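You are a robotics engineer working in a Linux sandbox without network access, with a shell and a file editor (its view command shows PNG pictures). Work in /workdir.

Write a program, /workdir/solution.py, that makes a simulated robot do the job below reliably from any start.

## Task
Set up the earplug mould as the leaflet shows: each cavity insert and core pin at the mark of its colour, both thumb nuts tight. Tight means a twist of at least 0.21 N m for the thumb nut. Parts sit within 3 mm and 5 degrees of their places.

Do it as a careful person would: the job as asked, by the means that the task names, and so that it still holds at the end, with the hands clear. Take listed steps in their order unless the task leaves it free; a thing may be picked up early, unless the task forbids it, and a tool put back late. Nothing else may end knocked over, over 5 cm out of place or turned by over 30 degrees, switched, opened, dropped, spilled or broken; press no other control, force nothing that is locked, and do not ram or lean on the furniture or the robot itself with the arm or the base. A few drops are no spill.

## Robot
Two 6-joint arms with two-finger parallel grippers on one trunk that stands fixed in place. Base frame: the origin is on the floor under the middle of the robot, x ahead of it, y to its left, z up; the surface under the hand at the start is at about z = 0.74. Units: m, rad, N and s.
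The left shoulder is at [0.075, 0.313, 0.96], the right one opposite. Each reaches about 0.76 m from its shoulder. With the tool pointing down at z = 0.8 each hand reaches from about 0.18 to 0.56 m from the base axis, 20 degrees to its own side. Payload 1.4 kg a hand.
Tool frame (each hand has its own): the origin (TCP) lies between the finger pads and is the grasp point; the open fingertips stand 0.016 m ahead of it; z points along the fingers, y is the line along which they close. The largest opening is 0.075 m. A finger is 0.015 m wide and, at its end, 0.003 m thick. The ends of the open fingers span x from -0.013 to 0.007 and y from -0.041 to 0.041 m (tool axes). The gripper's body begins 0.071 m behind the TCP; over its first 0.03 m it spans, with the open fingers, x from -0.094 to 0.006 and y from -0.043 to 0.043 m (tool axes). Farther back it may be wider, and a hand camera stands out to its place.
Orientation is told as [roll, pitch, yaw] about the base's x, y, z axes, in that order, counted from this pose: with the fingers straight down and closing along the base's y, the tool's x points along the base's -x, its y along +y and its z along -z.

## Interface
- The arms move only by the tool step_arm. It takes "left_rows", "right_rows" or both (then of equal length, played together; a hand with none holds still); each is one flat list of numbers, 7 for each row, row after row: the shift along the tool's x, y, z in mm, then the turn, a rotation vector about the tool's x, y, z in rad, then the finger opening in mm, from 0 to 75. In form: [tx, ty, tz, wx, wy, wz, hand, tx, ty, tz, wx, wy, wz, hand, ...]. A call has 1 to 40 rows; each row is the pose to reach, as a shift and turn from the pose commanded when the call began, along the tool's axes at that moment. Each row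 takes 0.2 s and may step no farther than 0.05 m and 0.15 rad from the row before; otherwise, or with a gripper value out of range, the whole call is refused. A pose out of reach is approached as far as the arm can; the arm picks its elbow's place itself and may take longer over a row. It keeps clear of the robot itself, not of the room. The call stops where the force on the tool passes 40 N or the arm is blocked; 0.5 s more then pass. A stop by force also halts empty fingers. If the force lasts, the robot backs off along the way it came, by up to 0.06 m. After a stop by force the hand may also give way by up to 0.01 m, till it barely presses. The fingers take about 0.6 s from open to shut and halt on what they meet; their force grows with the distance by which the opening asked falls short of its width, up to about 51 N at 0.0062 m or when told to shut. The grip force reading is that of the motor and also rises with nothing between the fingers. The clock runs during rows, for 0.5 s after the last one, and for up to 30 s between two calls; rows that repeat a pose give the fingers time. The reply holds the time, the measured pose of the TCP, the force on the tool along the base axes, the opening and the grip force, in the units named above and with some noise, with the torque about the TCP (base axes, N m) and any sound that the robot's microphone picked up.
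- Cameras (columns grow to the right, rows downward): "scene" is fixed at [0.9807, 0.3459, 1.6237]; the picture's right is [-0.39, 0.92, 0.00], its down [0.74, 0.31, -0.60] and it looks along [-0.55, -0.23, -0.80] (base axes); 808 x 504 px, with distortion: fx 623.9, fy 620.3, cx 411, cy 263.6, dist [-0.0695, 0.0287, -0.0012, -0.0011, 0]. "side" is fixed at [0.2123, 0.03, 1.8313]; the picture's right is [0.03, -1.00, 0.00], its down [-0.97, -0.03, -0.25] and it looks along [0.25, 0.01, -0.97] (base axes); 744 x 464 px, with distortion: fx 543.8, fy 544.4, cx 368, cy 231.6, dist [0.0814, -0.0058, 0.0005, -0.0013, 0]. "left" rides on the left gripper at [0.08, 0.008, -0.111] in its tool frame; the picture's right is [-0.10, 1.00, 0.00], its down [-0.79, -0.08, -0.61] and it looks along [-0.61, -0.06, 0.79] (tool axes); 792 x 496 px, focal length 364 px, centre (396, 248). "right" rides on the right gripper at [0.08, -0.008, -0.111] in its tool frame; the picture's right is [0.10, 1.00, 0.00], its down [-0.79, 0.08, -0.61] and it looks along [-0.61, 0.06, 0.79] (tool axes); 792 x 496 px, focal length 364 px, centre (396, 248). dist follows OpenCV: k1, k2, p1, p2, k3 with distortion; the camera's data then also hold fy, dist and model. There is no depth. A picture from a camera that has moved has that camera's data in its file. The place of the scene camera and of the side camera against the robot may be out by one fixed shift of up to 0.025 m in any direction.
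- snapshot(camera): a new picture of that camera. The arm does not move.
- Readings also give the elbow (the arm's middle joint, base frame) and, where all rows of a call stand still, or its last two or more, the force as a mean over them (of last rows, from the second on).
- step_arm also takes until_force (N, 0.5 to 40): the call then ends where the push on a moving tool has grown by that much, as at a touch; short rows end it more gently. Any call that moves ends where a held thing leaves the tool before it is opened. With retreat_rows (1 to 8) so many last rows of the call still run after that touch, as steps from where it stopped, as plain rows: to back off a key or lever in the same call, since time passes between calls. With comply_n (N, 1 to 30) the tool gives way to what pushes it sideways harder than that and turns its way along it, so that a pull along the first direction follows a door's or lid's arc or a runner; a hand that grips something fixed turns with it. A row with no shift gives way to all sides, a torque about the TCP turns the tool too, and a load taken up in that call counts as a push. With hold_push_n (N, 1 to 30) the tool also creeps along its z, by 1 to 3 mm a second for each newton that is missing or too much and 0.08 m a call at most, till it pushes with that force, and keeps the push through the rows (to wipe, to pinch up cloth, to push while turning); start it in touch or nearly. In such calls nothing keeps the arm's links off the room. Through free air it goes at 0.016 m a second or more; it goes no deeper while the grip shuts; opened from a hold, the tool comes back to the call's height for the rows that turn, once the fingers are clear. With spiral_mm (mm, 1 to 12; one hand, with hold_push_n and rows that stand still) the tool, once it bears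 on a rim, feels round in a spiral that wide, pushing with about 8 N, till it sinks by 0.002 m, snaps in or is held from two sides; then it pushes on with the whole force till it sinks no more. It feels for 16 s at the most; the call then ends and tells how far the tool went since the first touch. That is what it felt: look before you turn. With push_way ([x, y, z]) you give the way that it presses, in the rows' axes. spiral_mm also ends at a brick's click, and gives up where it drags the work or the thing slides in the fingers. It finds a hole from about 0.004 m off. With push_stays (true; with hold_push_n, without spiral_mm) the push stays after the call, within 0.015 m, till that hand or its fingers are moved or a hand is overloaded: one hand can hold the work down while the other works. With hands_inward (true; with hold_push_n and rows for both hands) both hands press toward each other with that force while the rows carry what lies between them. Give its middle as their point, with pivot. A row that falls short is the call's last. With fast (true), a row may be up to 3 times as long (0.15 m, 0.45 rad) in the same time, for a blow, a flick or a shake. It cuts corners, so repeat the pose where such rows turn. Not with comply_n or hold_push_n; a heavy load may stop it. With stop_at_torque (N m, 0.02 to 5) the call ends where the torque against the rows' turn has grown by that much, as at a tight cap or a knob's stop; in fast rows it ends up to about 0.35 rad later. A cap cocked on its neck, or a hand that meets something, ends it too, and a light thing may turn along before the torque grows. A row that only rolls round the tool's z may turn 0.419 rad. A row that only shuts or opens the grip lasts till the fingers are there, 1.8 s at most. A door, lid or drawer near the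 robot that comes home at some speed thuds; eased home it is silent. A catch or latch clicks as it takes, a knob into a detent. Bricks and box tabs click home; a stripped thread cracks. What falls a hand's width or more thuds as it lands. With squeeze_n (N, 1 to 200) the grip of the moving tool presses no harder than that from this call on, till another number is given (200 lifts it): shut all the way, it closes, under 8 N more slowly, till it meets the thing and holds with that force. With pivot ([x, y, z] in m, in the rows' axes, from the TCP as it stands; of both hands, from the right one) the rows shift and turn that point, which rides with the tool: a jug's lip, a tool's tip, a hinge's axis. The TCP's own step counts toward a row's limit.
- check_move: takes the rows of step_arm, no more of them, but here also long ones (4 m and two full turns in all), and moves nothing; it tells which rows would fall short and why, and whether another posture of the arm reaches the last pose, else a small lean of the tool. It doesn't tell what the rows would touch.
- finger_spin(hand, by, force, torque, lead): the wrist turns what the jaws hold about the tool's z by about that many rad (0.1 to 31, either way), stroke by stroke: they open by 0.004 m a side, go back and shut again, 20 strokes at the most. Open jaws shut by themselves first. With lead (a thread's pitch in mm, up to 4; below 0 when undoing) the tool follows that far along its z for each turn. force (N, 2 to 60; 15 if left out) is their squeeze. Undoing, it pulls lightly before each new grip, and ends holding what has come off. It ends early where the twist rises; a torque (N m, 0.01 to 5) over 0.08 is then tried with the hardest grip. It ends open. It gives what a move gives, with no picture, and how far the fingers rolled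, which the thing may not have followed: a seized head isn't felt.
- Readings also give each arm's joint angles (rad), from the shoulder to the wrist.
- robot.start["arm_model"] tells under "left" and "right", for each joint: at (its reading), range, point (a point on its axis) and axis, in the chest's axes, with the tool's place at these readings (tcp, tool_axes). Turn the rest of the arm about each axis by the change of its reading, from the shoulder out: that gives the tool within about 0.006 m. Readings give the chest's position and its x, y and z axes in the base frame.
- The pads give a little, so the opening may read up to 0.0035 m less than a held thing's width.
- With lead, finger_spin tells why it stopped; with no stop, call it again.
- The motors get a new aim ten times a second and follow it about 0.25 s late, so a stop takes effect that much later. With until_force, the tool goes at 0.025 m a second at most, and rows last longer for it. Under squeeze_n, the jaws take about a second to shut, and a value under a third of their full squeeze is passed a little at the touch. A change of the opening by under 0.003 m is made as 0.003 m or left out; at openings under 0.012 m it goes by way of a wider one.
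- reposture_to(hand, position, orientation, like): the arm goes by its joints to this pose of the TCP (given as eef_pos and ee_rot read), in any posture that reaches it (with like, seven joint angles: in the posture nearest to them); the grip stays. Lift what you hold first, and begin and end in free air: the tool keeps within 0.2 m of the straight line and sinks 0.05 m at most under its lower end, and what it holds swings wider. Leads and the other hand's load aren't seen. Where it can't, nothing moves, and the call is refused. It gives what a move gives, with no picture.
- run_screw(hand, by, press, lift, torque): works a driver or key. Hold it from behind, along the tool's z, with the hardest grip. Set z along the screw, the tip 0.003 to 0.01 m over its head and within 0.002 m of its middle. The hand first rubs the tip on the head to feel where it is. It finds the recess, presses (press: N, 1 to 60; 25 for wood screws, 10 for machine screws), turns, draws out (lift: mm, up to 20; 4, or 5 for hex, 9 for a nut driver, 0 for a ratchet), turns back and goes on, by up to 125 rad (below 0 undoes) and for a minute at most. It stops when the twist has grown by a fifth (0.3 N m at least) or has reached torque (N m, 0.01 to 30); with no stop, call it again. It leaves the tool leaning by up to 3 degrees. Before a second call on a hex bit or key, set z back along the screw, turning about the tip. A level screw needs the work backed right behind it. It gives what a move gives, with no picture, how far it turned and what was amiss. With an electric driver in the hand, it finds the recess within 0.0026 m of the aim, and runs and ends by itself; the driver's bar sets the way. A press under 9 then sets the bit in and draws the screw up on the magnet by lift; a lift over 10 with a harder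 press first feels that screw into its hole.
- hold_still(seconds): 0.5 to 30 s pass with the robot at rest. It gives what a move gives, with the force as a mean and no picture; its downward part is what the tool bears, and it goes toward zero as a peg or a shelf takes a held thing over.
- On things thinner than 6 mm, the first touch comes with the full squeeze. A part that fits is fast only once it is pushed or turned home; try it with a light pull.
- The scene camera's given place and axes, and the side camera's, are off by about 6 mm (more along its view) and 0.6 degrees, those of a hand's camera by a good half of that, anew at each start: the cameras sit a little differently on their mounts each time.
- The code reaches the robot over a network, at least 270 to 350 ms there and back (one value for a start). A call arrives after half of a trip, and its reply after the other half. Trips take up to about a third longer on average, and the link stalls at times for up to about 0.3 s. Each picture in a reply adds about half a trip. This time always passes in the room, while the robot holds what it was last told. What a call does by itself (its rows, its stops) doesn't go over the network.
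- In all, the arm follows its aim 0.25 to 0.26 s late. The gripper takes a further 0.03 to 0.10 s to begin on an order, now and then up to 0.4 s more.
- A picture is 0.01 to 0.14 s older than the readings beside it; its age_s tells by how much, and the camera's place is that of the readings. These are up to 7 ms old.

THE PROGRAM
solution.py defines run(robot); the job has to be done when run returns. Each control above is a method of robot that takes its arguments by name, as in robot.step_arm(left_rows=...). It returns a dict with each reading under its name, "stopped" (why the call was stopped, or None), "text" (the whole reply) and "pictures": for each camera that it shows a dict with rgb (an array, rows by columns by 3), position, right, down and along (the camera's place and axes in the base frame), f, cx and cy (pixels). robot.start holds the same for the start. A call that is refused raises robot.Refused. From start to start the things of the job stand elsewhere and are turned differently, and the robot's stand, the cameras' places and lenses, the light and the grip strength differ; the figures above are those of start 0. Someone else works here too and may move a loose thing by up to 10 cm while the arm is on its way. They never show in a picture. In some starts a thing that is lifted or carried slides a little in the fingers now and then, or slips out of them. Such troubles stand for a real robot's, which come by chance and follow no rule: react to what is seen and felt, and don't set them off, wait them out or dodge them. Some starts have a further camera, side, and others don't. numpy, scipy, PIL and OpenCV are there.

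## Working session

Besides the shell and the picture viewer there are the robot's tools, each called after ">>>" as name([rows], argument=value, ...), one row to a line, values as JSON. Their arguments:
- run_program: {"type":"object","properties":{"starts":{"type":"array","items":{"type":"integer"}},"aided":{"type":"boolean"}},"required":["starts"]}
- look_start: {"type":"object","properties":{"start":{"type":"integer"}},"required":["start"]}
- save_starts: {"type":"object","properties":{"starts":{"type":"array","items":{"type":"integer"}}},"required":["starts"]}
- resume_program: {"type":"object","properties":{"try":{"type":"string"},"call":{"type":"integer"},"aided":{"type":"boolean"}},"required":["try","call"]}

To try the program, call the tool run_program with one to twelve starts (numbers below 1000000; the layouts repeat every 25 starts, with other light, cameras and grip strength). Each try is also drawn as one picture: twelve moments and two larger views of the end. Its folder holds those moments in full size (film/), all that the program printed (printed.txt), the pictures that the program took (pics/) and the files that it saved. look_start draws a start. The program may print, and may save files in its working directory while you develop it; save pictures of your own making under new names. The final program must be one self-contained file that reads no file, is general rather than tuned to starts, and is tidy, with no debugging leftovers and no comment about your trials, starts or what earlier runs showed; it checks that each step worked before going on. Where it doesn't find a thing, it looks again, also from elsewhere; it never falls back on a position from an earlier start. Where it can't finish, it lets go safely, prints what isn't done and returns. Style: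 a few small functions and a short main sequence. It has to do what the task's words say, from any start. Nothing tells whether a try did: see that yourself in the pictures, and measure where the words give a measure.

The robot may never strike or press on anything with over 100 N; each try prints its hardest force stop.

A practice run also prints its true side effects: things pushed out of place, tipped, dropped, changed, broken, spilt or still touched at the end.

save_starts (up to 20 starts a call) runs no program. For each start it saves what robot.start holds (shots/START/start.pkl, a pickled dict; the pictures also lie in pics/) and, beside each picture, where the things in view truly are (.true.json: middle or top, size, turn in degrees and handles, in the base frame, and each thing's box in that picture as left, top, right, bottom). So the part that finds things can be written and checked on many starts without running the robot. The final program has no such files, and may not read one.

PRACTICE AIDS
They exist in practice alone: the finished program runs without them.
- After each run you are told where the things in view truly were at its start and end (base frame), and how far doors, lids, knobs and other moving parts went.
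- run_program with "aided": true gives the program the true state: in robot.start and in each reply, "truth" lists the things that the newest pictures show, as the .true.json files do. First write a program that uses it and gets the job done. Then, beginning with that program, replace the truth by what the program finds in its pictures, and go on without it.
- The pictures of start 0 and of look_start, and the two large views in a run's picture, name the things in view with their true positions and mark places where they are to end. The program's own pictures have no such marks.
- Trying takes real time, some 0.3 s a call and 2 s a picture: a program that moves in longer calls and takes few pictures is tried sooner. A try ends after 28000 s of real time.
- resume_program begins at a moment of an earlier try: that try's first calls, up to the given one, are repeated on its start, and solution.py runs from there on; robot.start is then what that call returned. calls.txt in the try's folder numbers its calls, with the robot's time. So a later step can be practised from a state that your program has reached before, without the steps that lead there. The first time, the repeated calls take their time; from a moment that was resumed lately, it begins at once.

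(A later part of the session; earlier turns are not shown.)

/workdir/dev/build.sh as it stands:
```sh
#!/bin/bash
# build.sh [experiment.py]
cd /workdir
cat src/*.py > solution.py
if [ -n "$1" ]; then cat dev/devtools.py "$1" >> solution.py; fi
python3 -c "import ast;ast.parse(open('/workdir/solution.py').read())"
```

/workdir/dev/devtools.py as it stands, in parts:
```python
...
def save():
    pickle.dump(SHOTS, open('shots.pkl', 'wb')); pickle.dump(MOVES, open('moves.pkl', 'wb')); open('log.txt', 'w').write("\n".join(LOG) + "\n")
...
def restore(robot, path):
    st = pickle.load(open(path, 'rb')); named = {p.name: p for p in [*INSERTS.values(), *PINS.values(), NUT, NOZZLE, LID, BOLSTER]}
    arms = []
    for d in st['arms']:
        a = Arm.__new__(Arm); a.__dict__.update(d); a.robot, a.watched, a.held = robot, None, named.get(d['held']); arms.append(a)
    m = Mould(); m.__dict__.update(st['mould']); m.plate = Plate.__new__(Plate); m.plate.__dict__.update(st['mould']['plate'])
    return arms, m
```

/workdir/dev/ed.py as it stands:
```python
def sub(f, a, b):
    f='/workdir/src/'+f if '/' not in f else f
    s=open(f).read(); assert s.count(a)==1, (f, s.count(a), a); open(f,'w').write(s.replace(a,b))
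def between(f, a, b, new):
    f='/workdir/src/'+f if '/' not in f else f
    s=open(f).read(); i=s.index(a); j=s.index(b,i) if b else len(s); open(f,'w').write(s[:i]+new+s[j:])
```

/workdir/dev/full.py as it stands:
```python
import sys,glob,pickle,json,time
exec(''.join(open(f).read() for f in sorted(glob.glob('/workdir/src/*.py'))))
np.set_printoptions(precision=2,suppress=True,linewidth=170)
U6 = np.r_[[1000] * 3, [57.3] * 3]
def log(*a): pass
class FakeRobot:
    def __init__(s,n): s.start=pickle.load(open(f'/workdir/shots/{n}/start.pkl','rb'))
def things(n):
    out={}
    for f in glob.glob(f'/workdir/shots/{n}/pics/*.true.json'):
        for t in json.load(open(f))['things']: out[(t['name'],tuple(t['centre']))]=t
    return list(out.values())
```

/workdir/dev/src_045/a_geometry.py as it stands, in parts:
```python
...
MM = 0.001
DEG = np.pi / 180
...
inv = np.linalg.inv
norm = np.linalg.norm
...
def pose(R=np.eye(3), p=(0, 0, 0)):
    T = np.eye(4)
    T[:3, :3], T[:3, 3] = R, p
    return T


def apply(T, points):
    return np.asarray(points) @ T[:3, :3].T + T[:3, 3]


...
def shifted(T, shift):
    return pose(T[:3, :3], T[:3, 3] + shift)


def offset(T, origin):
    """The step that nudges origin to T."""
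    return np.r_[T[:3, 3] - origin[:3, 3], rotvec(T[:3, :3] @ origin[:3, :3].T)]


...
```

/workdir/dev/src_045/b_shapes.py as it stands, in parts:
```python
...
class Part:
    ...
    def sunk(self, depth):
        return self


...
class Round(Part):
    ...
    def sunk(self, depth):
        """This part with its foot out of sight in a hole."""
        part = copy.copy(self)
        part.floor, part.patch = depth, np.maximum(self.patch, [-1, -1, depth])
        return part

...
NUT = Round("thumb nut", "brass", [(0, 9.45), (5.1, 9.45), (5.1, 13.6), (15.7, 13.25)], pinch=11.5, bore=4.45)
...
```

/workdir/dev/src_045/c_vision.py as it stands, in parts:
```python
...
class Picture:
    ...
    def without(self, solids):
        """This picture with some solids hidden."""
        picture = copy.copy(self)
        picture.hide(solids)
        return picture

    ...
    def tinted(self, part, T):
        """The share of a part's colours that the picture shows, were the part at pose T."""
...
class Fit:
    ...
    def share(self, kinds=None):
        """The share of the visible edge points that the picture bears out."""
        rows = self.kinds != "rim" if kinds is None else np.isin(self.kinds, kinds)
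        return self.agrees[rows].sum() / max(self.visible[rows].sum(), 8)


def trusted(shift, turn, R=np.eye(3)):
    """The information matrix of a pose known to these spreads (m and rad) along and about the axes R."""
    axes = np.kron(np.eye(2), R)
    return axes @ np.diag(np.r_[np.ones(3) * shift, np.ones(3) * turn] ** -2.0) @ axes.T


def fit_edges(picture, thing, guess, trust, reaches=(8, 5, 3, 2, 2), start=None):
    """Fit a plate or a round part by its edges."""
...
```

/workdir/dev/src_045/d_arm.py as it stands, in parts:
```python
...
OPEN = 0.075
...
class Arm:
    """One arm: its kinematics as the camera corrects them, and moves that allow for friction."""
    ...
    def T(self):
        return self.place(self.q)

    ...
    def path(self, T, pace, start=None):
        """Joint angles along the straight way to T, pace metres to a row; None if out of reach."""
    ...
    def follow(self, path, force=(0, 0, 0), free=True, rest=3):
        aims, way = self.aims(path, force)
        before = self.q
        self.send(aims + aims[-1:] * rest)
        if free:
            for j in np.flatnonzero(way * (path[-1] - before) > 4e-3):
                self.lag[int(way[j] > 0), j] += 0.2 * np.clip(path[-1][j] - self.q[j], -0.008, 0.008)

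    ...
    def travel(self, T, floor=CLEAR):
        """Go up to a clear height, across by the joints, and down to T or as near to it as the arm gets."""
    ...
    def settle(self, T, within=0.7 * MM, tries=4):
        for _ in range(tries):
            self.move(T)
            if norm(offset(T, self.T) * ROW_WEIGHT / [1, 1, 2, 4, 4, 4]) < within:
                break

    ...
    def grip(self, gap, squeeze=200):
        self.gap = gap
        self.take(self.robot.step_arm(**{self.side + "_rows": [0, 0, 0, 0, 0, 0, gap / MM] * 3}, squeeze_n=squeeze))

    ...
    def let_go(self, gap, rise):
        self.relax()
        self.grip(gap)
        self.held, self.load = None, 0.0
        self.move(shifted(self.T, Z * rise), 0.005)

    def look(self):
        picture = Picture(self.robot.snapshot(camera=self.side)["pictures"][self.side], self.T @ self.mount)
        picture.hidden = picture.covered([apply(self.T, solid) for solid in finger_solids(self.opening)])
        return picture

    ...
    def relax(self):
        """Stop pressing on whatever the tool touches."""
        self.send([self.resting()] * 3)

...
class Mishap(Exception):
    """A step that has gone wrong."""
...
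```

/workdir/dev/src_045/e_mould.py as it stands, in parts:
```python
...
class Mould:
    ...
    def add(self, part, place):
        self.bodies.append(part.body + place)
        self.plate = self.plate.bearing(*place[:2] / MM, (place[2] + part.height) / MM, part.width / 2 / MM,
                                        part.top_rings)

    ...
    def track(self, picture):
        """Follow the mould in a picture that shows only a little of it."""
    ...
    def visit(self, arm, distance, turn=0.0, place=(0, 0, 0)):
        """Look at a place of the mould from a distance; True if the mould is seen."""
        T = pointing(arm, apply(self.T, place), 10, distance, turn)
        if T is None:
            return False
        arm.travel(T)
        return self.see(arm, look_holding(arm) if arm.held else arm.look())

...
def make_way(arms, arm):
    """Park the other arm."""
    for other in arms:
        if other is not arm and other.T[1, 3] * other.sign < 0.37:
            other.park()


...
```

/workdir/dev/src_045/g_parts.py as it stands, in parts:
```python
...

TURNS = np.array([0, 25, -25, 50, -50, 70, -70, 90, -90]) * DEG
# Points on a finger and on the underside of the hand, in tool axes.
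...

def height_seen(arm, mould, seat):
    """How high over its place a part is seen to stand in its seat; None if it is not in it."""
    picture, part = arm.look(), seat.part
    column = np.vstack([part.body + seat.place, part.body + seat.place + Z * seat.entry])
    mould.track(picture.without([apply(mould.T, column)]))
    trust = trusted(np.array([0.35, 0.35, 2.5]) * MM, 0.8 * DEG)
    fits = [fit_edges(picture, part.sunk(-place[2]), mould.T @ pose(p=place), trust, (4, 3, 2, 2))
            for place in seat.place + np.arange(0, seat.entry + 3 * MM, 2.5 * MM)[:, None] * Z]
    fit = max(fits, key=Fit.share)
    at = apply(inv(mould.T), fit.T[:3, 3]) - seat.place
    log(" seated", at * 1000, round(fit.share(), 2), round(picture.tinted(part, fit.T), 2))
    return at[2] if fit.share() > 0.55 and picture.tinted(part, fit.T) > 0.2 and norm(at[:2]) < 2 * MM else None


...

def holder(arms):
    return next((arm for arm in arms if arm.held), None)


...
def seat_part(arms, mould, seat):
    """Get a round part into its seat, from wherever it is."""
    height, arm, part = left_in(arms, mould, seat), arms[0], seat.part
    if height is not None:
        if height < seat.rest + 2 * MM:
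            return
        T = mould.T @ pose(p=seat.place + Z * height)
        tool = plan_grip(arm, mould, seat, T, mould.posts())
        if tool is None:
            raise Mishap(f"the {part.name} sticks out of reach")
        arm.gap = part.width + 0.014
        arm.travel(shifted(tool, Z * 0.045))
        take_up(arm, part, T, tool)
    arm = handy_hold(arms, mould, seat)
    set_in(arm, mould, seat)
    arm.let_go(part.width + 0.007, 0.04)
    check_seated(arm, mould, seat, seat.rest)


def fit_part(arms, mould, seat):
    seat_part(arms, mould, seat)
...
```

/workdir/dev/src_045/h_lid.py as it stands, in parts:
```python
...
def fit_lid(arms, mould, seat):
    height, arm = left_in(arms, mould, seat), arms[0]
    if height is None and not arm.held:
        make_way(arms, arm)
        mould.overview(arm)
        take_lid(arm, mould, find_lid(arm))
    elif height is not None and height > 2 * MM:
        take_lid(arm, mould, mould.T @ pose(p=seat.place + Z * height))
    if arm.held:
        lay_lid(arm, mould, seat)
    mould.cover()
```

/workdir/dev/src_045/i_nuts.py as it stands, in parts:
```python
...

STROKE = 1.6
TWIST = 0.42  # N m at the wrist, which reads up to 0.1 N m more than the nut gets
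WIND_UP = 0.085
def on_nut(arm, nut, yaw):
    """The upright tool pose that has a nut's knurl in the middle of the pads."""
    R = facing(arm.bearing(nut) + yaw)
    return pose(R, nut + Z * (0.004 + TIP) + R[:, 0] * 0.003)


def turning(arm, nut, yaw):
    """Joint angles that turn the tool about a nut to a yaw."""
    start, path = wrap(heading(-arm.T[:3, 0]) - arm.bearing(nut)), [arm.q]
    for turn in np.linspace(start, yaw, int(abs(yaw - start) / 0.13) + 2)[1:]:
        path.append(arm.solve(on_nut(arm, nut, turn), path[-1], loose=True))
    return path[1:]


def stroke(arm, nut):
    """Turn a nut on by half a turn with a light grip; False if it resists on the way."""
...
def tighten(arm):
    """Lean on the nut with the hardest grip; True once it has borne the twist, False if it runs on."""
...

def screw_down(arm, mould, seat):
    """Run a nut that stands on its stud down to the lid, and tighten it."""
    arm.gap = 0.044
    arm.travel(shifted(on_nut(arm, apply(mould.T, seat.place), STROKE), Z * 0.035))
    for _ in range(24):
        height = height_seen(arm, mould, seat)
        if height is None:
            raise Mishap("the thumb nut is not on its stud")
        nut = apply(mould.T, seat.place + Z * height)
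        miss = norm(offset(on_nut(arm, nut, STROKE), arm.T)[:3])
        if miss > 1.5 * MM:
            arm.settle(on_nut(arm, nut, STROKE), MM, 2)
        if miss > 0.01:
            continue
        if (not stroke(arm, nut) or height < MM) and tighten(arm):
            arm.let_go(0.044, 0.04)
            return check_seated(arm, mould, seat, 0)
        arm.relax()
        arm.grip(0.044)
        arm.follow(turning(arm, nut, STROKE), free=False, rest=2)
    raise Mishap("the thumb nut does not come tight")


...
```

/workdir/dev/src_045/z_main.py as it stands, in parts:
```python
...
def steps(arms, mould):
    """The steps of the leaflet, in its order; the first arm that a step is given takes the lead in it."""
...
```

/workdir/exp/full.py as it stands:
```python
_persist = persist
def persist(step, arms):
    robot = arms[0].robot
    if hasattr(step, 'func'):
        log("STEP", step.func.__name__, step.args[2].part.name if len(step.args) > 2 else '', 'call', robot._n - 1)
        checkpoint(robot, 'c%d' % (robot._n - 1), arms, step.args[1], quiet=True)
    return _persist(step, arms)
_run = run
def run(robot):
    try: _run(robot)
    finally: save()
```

```bash
cd /workdir; cp -r src dev/src_046; cat > /tmp/e.py <<'EOF'
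exec(open('/workdir/dev/ed.py').read())
between('g_parts.py','def height_seen(','def holder(','''def sight_in(arm, mould, seat, heights):
    """The height over its place at which a part fits a new picture best, and how well, from 0 to 2."""
    picture, part = arm.look(), seat.part
    column = np.vstack([part.body + seat.place, part.body + seat.place + Z * seat.entry])
    mould.track(picture.without([apply(mould.T, column)]))
    trust, sights = trusted(np.array([0.35, 0.35, 2.5]) * MM, 0.8 * DEG), []
    for place in seat.place + np.outer(heights, Z):
        fit = fit_edges(picture, part.sunk(-place[2]), mould.T @ pose(p=place), trust, (4, 3, 2, 2))
        at = apply(inv(mould.T), fit.T[:3, 3]) - seat.place
        sights.append((at[2], (fit.share() + picture.tinted(part, fit.T)) * (norm(at[:2]) < 2 * MM)))
    log(" seated", np.array(max(sights, key=lambda sight: sight[1])) * [1000, 1])
    return max(sights, key=lambda sight: sight[1])


def height_seen(arm, mould, seat):
    """How high over its place a part is seen to stand in its seat; None if it is not in it."""
    height, score = sight_in(arm, mould, seat, np.arange(0, seat.entry + 3 * MM, 2.5 * MM))
    return height if score > 1.35 else None


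def check_seated(arm, mould, seat, rest):
    height = height_seen(arm, mould, seat)
    if height is None or height > rest + SLACK:
        raise Mishap(f"the {seat.part.name} is not down in its place")
    return height


def left_in(arms, mould, seat):
    """How high an earlier try has left a part in its seat; None if it is not in it."""
    seat.tries += 1
    if seat.tries == 1 or holder(arms):
        return None
    make_way(arms, arms[0])
    mould.visit(arms[0], 0.12)
    mould.visit(arms[0], 0.075, TURNS[seat.tries - 2], seat.place * [1, 1, 0])
    return height_seen(arms[0], mould, seat)


''')
sub('g_parts.py','''TURNS = np.array(''','''SLACK = 2.5 * MM
TURNS = np.array(''')
sub('g_parts.py','''    """Get a round part into its seat, from wherever it is."""''','''    """Get a round part into its seat, from wherever it is; gives the height at which it stands there."""''')
sub('g_parts.py','''        if height < seat.rest + 2 * MM:
            return
''','''        if height < seat.rest + SLACK:
            return height
''')
sub('g_parts.py','''    check_seated(arm, mould, seat, seat.rest)


def fit_part''','''    return check_seated(arm, mould, seat, seat.rest)


def fit_part''')
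sub('h_lid.py','height > 2 * MM','height > SLACK')
between('i_nuts.py','def screw_down(',None,'''def screw_down(arm, mould, seat, height):
    """Run a nut that stands at a height on its stud down to the lid, and tighten it."""
    arm.gap = 0.044
    arm.travel(shifted(on_nut(arm, apply(mould.T, seat.place), STROKE), Z * 0.035))
    for _ in range(24):
        height += np.clip(sight_in(arm, mould, seat, [height])[0] - height, -0.7 * MM, 0.7 * MM)
        nut = apply(mould.T, seat.place + Z * height)
        miss = norm(offset(on_nut(arm, nut, STROKE), arm.T)[:3])
        if miss > 1.5 * MM:
            arm.settle(on_nut(arm, nut, STROKE), MM, 2)
        if miss > 0.01:
            continue
        if (not stroke(arm, nut) or height < MM) and tighten(arm):
            arm.let_go(0.044, 0.04)
            return check_seated(arm, mould, seat, 0)
        arm.relax()
        arm.grip(0.044)
        arm.follow(turning(arm, nut, STROKE), free=False, rest=2)
        height = max(height - PITCH / 2, 0)
    raise Mishap("the thumb nut does not come tight")


def fit_nut(arms, mould, seat):
    height = seat_part(arms, mould, seat)
    make_way(arms, arms[0])
    screw_down(arms[0], mould, seat, height)
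    mould.add(NUT, seat.place)
''')
sub('i_nuts.py','STROKE = 1.6\n','PITCH = 1.25 * MM\nSTROKE = 1.6\n')
EOF
python3 /tmp/e.py
cat > exp/drop.py <<'EOF'
exec(open('/workdir/exp/full.py').read())
# deliberate drops, to practise the recovery: the fingers open for a moment during a carry
PLAN = __PLAN__
_follow2 = Arm.follow
STATE = dict(count={}, done=set())
def follow_drop(self, path, force=(0, 0, 0), free=True, **k):
    name = getattr(self.held, 'name', None)
    if name in PLAN and name not in STATE['done']:
        n = STATE['count'][name] = STATE['count'].get(name, -1) + 1
        if n == int(PLAN[name]):
            STATE['done'].add(name)
            cut = max(1, int(len(path) * (PLAN[name] % 1)))
            _follow2(self, path[:cut], force, False, rest=0)
            log("DROP", name, self.T[:3, 3] * 1000)
            self.grip(OPEN); self.grip(0)
            raise Mishap("dropped on purpose")
    return _follow2(self, path, force, free, **k)
Arm.follow = follow_drop
EOF
cat > dev/mkdrop.sh <<'EOF'
#!/bin/bash
# mkdrop.sh "PLAN" [checkpoint first_step last_step]
cd /workdir
{ cat exp/full.py; sed "1d; s/__PLAN__/$1/" exp/drop.py
if [ -n "$2" ]; then cat <<EOT
def run(robot):
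    try:
        arms, mould = restore(robot, '/workdir/runs/$2.pkl')
        for name, step in list(steps(arms, mould))[$3:$4 + 1]:
            print(name, persist(step, arms))
    finally: save()
EOT
fi; } > /tmp/drop_exp.py
dev/build.sh /tmp/drop_exp.py
EOF
chmod +x dev/mkdrop.sh; grep STEP runs/046_start44/log.txt; grep STEP runs/046_start45/log.txt | tail -6; ls runs/046_start44
```

```text
[-1] STEP calibrate  call 0
[6] STEP calibrate  call 12
[17] STEP bring_near  call 31
[29] STEP fit_part green insert call 105
[42] STEP fit_part blue insert call 144
[55] STEP fit_part red insert call 181
[68] STEP fit_part purple insert call 217
[81] STEP fit_lid lid call 254
[92] STEP fit_nut thumb nut call 310
[119] STEP fit_nut thumb nut call 536
[146] STEP fit_part green pin call 757
[160] STEP fit_part blue pin call 796
[173] STEP fit_part red pin call 831
[186] STEP fit_part purple pin call 868
[199] STEP fit_part nozzle call 908
[117] STEP fit_nut thumb nut call 523
[145] STEP fit_part green pin call 765
[158] STEP fit_part blue pin call 804
[171] STEP fit_part red pin call 843
[185] STEP fit_part purple pin call 878
[199] STEP fit_part nozzle call 915
c0.pkl
c105.pkl
c12.pkl
c144.pkl
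c181.pkl
c217.pkl
c254.pkl
c31.pkl
c310.pkl
c536.pkl
c757.pkl
c796.pkl
c831.pkl
c868.pkl
c908.pkl
calls.txt
film
film.png
log.txt
moves.pkl
pics
printed.txt
shots.pkl
solution.py
```

```bash
cd /workdir; dev/mkdrop.sh "{'green pin': 0.95, 'blue pin': 1.6, 'red pin': 2.5, 'purple pin': 3.5, 'nozzle': 1.6}" 046_start44/c757 10 14; tail -30 solution.py
```

```text
        log("STEP", step.func.__name__, step.args[2].part.name if len(step.args) > 2 else '', 'call', robot._n - 1)
        checkpoint(robot, 'c%d' % (robot._n - 1), arms, step.args[1], quiet=True)
    return _persist(step, arms)
_run = run
def run(robot):
    try: _run(robot)
    finally: save()
# deliberate drops, to practise the recovery: the fingers open for a moment during a carry
PLAN = {'green pin': 0.95, 'blue pin': 1.6, 'red pin': 2.5, 'purple pin': 3.5, 'nozzle': 1.6}
_follow2 = Arm.follow
STATE = dict(count={}, done=set())
def follow_drop(self, path, force=(0, 0, 0), free=True, **k):
    name = getattr(self.held, 'name', None)
    if name in PLAN and name not in STATE['done']:
        n = STATE['count'][name] = STATE['count'].get(name, -1) + 1
        if n == int(PLAN[name]):
            STATE['done'].add(name)
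            cut = max(1, int(len(path) * (PLAN[name] % 1)))
            _follow2(self, path[:cut], force, False, rest=0)
            log("DROP", name, self.T[:3, 3] * 1000)
            self.grip(OPEN); self.grip(0)
            raise Mishap("dropped on purpose")
    return _follow2(self, path, force, free, **k)
Arm.follow = follow_drop
def run(robot):
    try:
        arms, mould = restore(robot, '/workdir/runs/046_start44/c757.pkl')
        for name, step in list(steps(arms, mould))[10:14 + 1]:
            print(name, persist(step, arms))
    finally: save()
```

>>> resume_program(try="046_start44", call=757)

```text
start 44: the program ran to its end; ended at 3396 s after 800 calls; force stops 0; side effects: none; picture: runs/047_start44/film.png
truly, at the start (base frame, m): mould bolster middle [0.549, 0.036, 0.773], turned 3.0 degrees; cavity insert middle [0.459, 0.326, 0.758], turned -96.0 degrees; core pin middle [0.577, 0.298, 0.764], turned -96.0 degrees; cavity insert middle [0.469, 0.421, 0.758], turned -96.0 degrees; core pin middle [0.532, 0.302, 0.764], turned -96.0 degrees; cavity insert middle [0.454, 0.278, 0.758], turned -96.0 degrees; core pin middle [0.585, 0.377, 0.764], turned -96.0 degrees; cavity insert middle [0.464, 0.374, 0.758], turned -96.0 degrees; core pin middle [0.54, 0.382, 0.764], turned -96.0 degrees; mould lid plate middle [0.57, -0.165, 0.761], turned -90.0 degrees; filling nozzle middle [0.47, -0.165, 0.76], turned -90.0 degrees; thumb nut middle [0.47, -0.105, 0.752], turned -90.0 degrees; thumb nut middle [0.485, -0.326, 0.748], turned -43.0 degrees; insert tray middle [0.516, 0.344, 0.754], turned -96.0 degrees; plate tray middle [0.52, -0.165, 0.748], turned -90.0 degrees
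truly, at the end (base frame, m): mould bolster middle [0.318, -0.065, 0.773], turned 76.0 degrees; cavity insert middle [0.308, -0.112, 0.768], turned -118.0 degrees; core pin middle [0.309, -0.112, 0.788], turned -167.0 degrees; cavity insert middle [0.316, -0.08, 0.768], turned 171.0 degrees; core pin middle [0.316, -0.081, 0.788], turned 154.0 degrees; cavity insert middle [0.324, -0.05, 0.768], turned -167.0 degrees; core pin middle [0.311, -0.072, 0.807], turned 92.0 degrees; cavity insert middle [0.331, -0.018, 0.768], turned 134.0 degrees; core pin middle [0.332, -0.019, 0.788], turned 142.0 degrees; mould lid plate middle [0.314, -0.064, 0.787], turned 76.0 degrees; filling nozzle middle [0.291, -0.326, 0.748], turned 57.0 degrees; thumb nut middle [0.336, 0.022, 0.8], turned -122.0 degrees; thumb nut middle [0.293, -0.149, 0.8], turned -51.0 degrees; plate tray middle [0.412, -0.387, 0.748], turned -90.0 degrees; insert tray middle [0.516, 0.344, 0.754], turned -96.0 degrees; leaflet middle [0.781, 0.086, 0.873], turned -94.0 degrees
trouble: dropped on purpose
green pin True
trouble: dropped on purpose
blue pin True
trouble: dropped on purpose
trouble: the red pin is not to be seen within reach
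trouble: the red pin is not to be seen within reach
trouble: the red pin is not to be seen within reach
trouble: the red pin is not to be seen within reach
trouble: the red pin is not to be seen within reach
red pin False
trouble: dropped on purpose
purple pin True
trouble: dropped on purpose
trouble: the nozzle is not to be seen within reach
trouble: the nozzle is not to be seen within reach
trouble: the nozzle is not to be seen within reach
trouble: the nozzle is not to be seen within reach
trouble: the nozzle is not to be seen within reach
nozzle False
```

View /workdir/runs/047_start44/film.png

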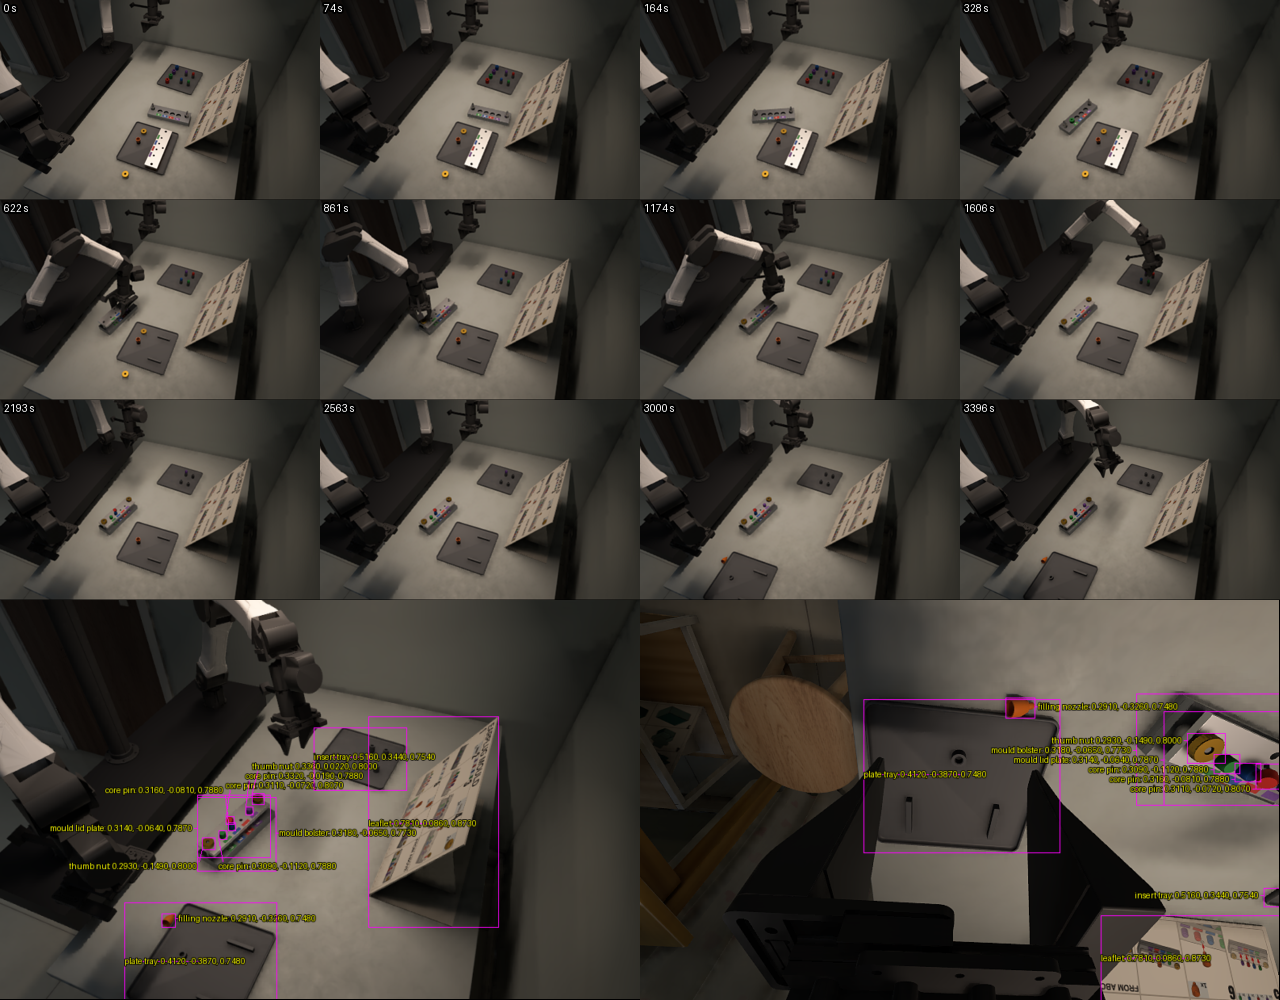

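```bash
cd /workdir; grep -n "DROP\|TROUBLE\|STEP\|plan\|put down\|seated" runs/047_start44/log.txt | cut -c1-170 | head -60
```

```text
1:[-1] STEP fit_part green pin call 0
3:[1]   plan green pin [587.48 298.87 744.07] [0. 0. 1.] clear 11.8 turn 0 slant 25 [ 0.42 -0.   -0.91]
11:[5] DROP green pin [579.54 296.18 820.11]
12:[5] TROUBLE dropped on purpose
17:[8]  seated [6.66 0.5 ]
19:[9]   plan green pin [580.79 297.52 746.21] [0. 0. 1.] clear 8.2 turn -25 slant 25 [ 0.38 -0.18 -0.91]
51:[21]  seated [-0.32  1.89]
52:[21] STEP fit_part blue pin call 73
54:[22]   plan blue pin [533.82 306.09 742.53] [0. 0. 1.] clear 40.8 turn 0 slant 25 [ 0.42  0.01 -0.91]
67:[27] DROP blue pin [444.11  56.23 881.21]
68:[27] TROUBLE dropped on purpose
73:[30]  seated [1.32 0.69]
75:[31]   plan blue pin [448.23  79.98 741.92] [ 0.13 -0.99  0.01] clear 52.6 turn -53 slant 84 [-0.01  0.09 -1.  ]
84:[37]   put down [300.   330.   772.99] [ 0.    0.71 -0.71] [0.   0.65 0.76]
94:[42]   plan blue pin [299.85 358.83 776.94] [-0.  0. -1.] clear 6.3 turn -25 slant 145 [-0.56  0.11 -0.82]
102:[48]   put down [300.   330.   760.66] [ 0.    0.59 -0.81] [-0.    0.94 -0.34]
112:[53]   plan blue pin [299.13 307.07 744.58] [-0.01  1.    0.09] clear 5.2 turn 89 slant 50 [ 0.01 -0.57 -0.82]
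148:[66]  seated [-0.17  1.97]
149:[66] STEP fit_part red pin call 202
152:[67]   plan red pin [587.65 383.97 740.91] [0. 0. 1.] clear 10.0 turn 0 slant 25 [ 0.42  0.07 -0.91]
173:[73] DROP red pin [312.32 -59.27 877.81]
174:[73] TROUBLE dropped on purpose
179:[76]  seated [16.85  0.62]
232:[92] TROUBLE the red pin is not to be seen within reach
236:[95]  seated [6.96 1.04]
251:[98]   plan red pin [674.74 138.59 793.54] [-0.77  0.03  0.64] clear 28.6 turn 1 slant -5 [ 0.72 -0.01 -0.7 ]
308:[112] TROUBLE the red pin is not to be seen within reach
312:[115]  seated [2.58 0.56]
367:[131] TROUBLE the red pin is not to be seen within reach
371:[134]  seated [6.77 1.  ]
423:[150] TROUBLE the red pin is not to be seen within reach
427:[153]  seated [2.56 0.43]
480:[169] TROUBLE the red pin is not to be seen within reach
481:[169] STEP fit_part purple pin call 466
483:[170]   plan purple pin [538.56 384.17 746.76] [0. 0. 1.] clear 78.6 turn 0 slant 25 [ 0.42  0.07 -0.91]
497:[177] DROP purple pin [334.97 -15.36 846.69]
498:[177] TROUBLE dropped on purpose
503:[180]  seated [0.28 1.98]
504:[180] STEP fit_part nozzle call 501
508:[181]   plan nozzle [ 481.38 -170.26  738.93] [0. 0. 1.] clear 22.8 turn 0 slant 25 [ 0.4   0.12 -0.91]
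516:[186] DROP nozzle [ 407.16 -103.29  878.81]
517:[186] TROUBLE dropped on purpose
522:[189]  seated [-1.17  0.4 ]
536:[194]   plan nozzle [ 371.78 -143.72  797.89] [-0.65 -0.39  0.65] clear 13.9 turn 0 slant -5 [ 0.61  0.36 -0.71]
538:[195]   plan nozzle [ 411.04 -114.65  746.74] [-0.73 -0.42  0.54] clear 4.0 turn 1 slant -22 [ 0.49  0.3  -0.82]
541:[196]   plan nozzle [401.38 -95.63 741.26] [ 0.17 -0.92  0.35] clear -4.0 turn 68 slant -79 [-0.09 -0.17 -0.98]
553:[202]   put down [ 300.   -330.    774.95] [-0.   -0.59 -0.81] [-0.   -0.71  0.71]
565:[213]   plan nozzle [ 299.84 -311.05  742.03] [0. 0. 1.] clear -7.0 turn 0 slant 45 [ 0.26 -0.66 -0.71]
574:[219] TROUBLE the nozzle is not to be seen within reach
578:[222]  seated [4.53 0.58]
592:[233]   plan nozzle [ 293.23 -254.21  793.73] [0.34 0.63 0.7 ] clear 13.0 turn -24 slant 3 [-0.34 -0.66 -0.67]
602:[239] TROUBLE the nozzle is not to be seen within reach
605:[242]  seated [4.17 0.69]
626:[258] TROUBLE the nozzle is not to be seen within reach
630:[261]  seated [-0.66  0.48]
647:[277] TROUBLE the nozzle is not to be seen within reach
651:[280]  seated [8.32 0.6 ]
663:[291]   plan nozzle [ 295.03 -255.52  793.27] [0.27 0.68 0.68] clear 10.7 turn -25 slant 0 [-0.27 -0.68 -0.69]
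672:[297] TROUBLE the nozzle is not to be seen within reach
```

```bash
cd /workdir; dev/build.sh exp/full.py
```

```text
(no output)
```

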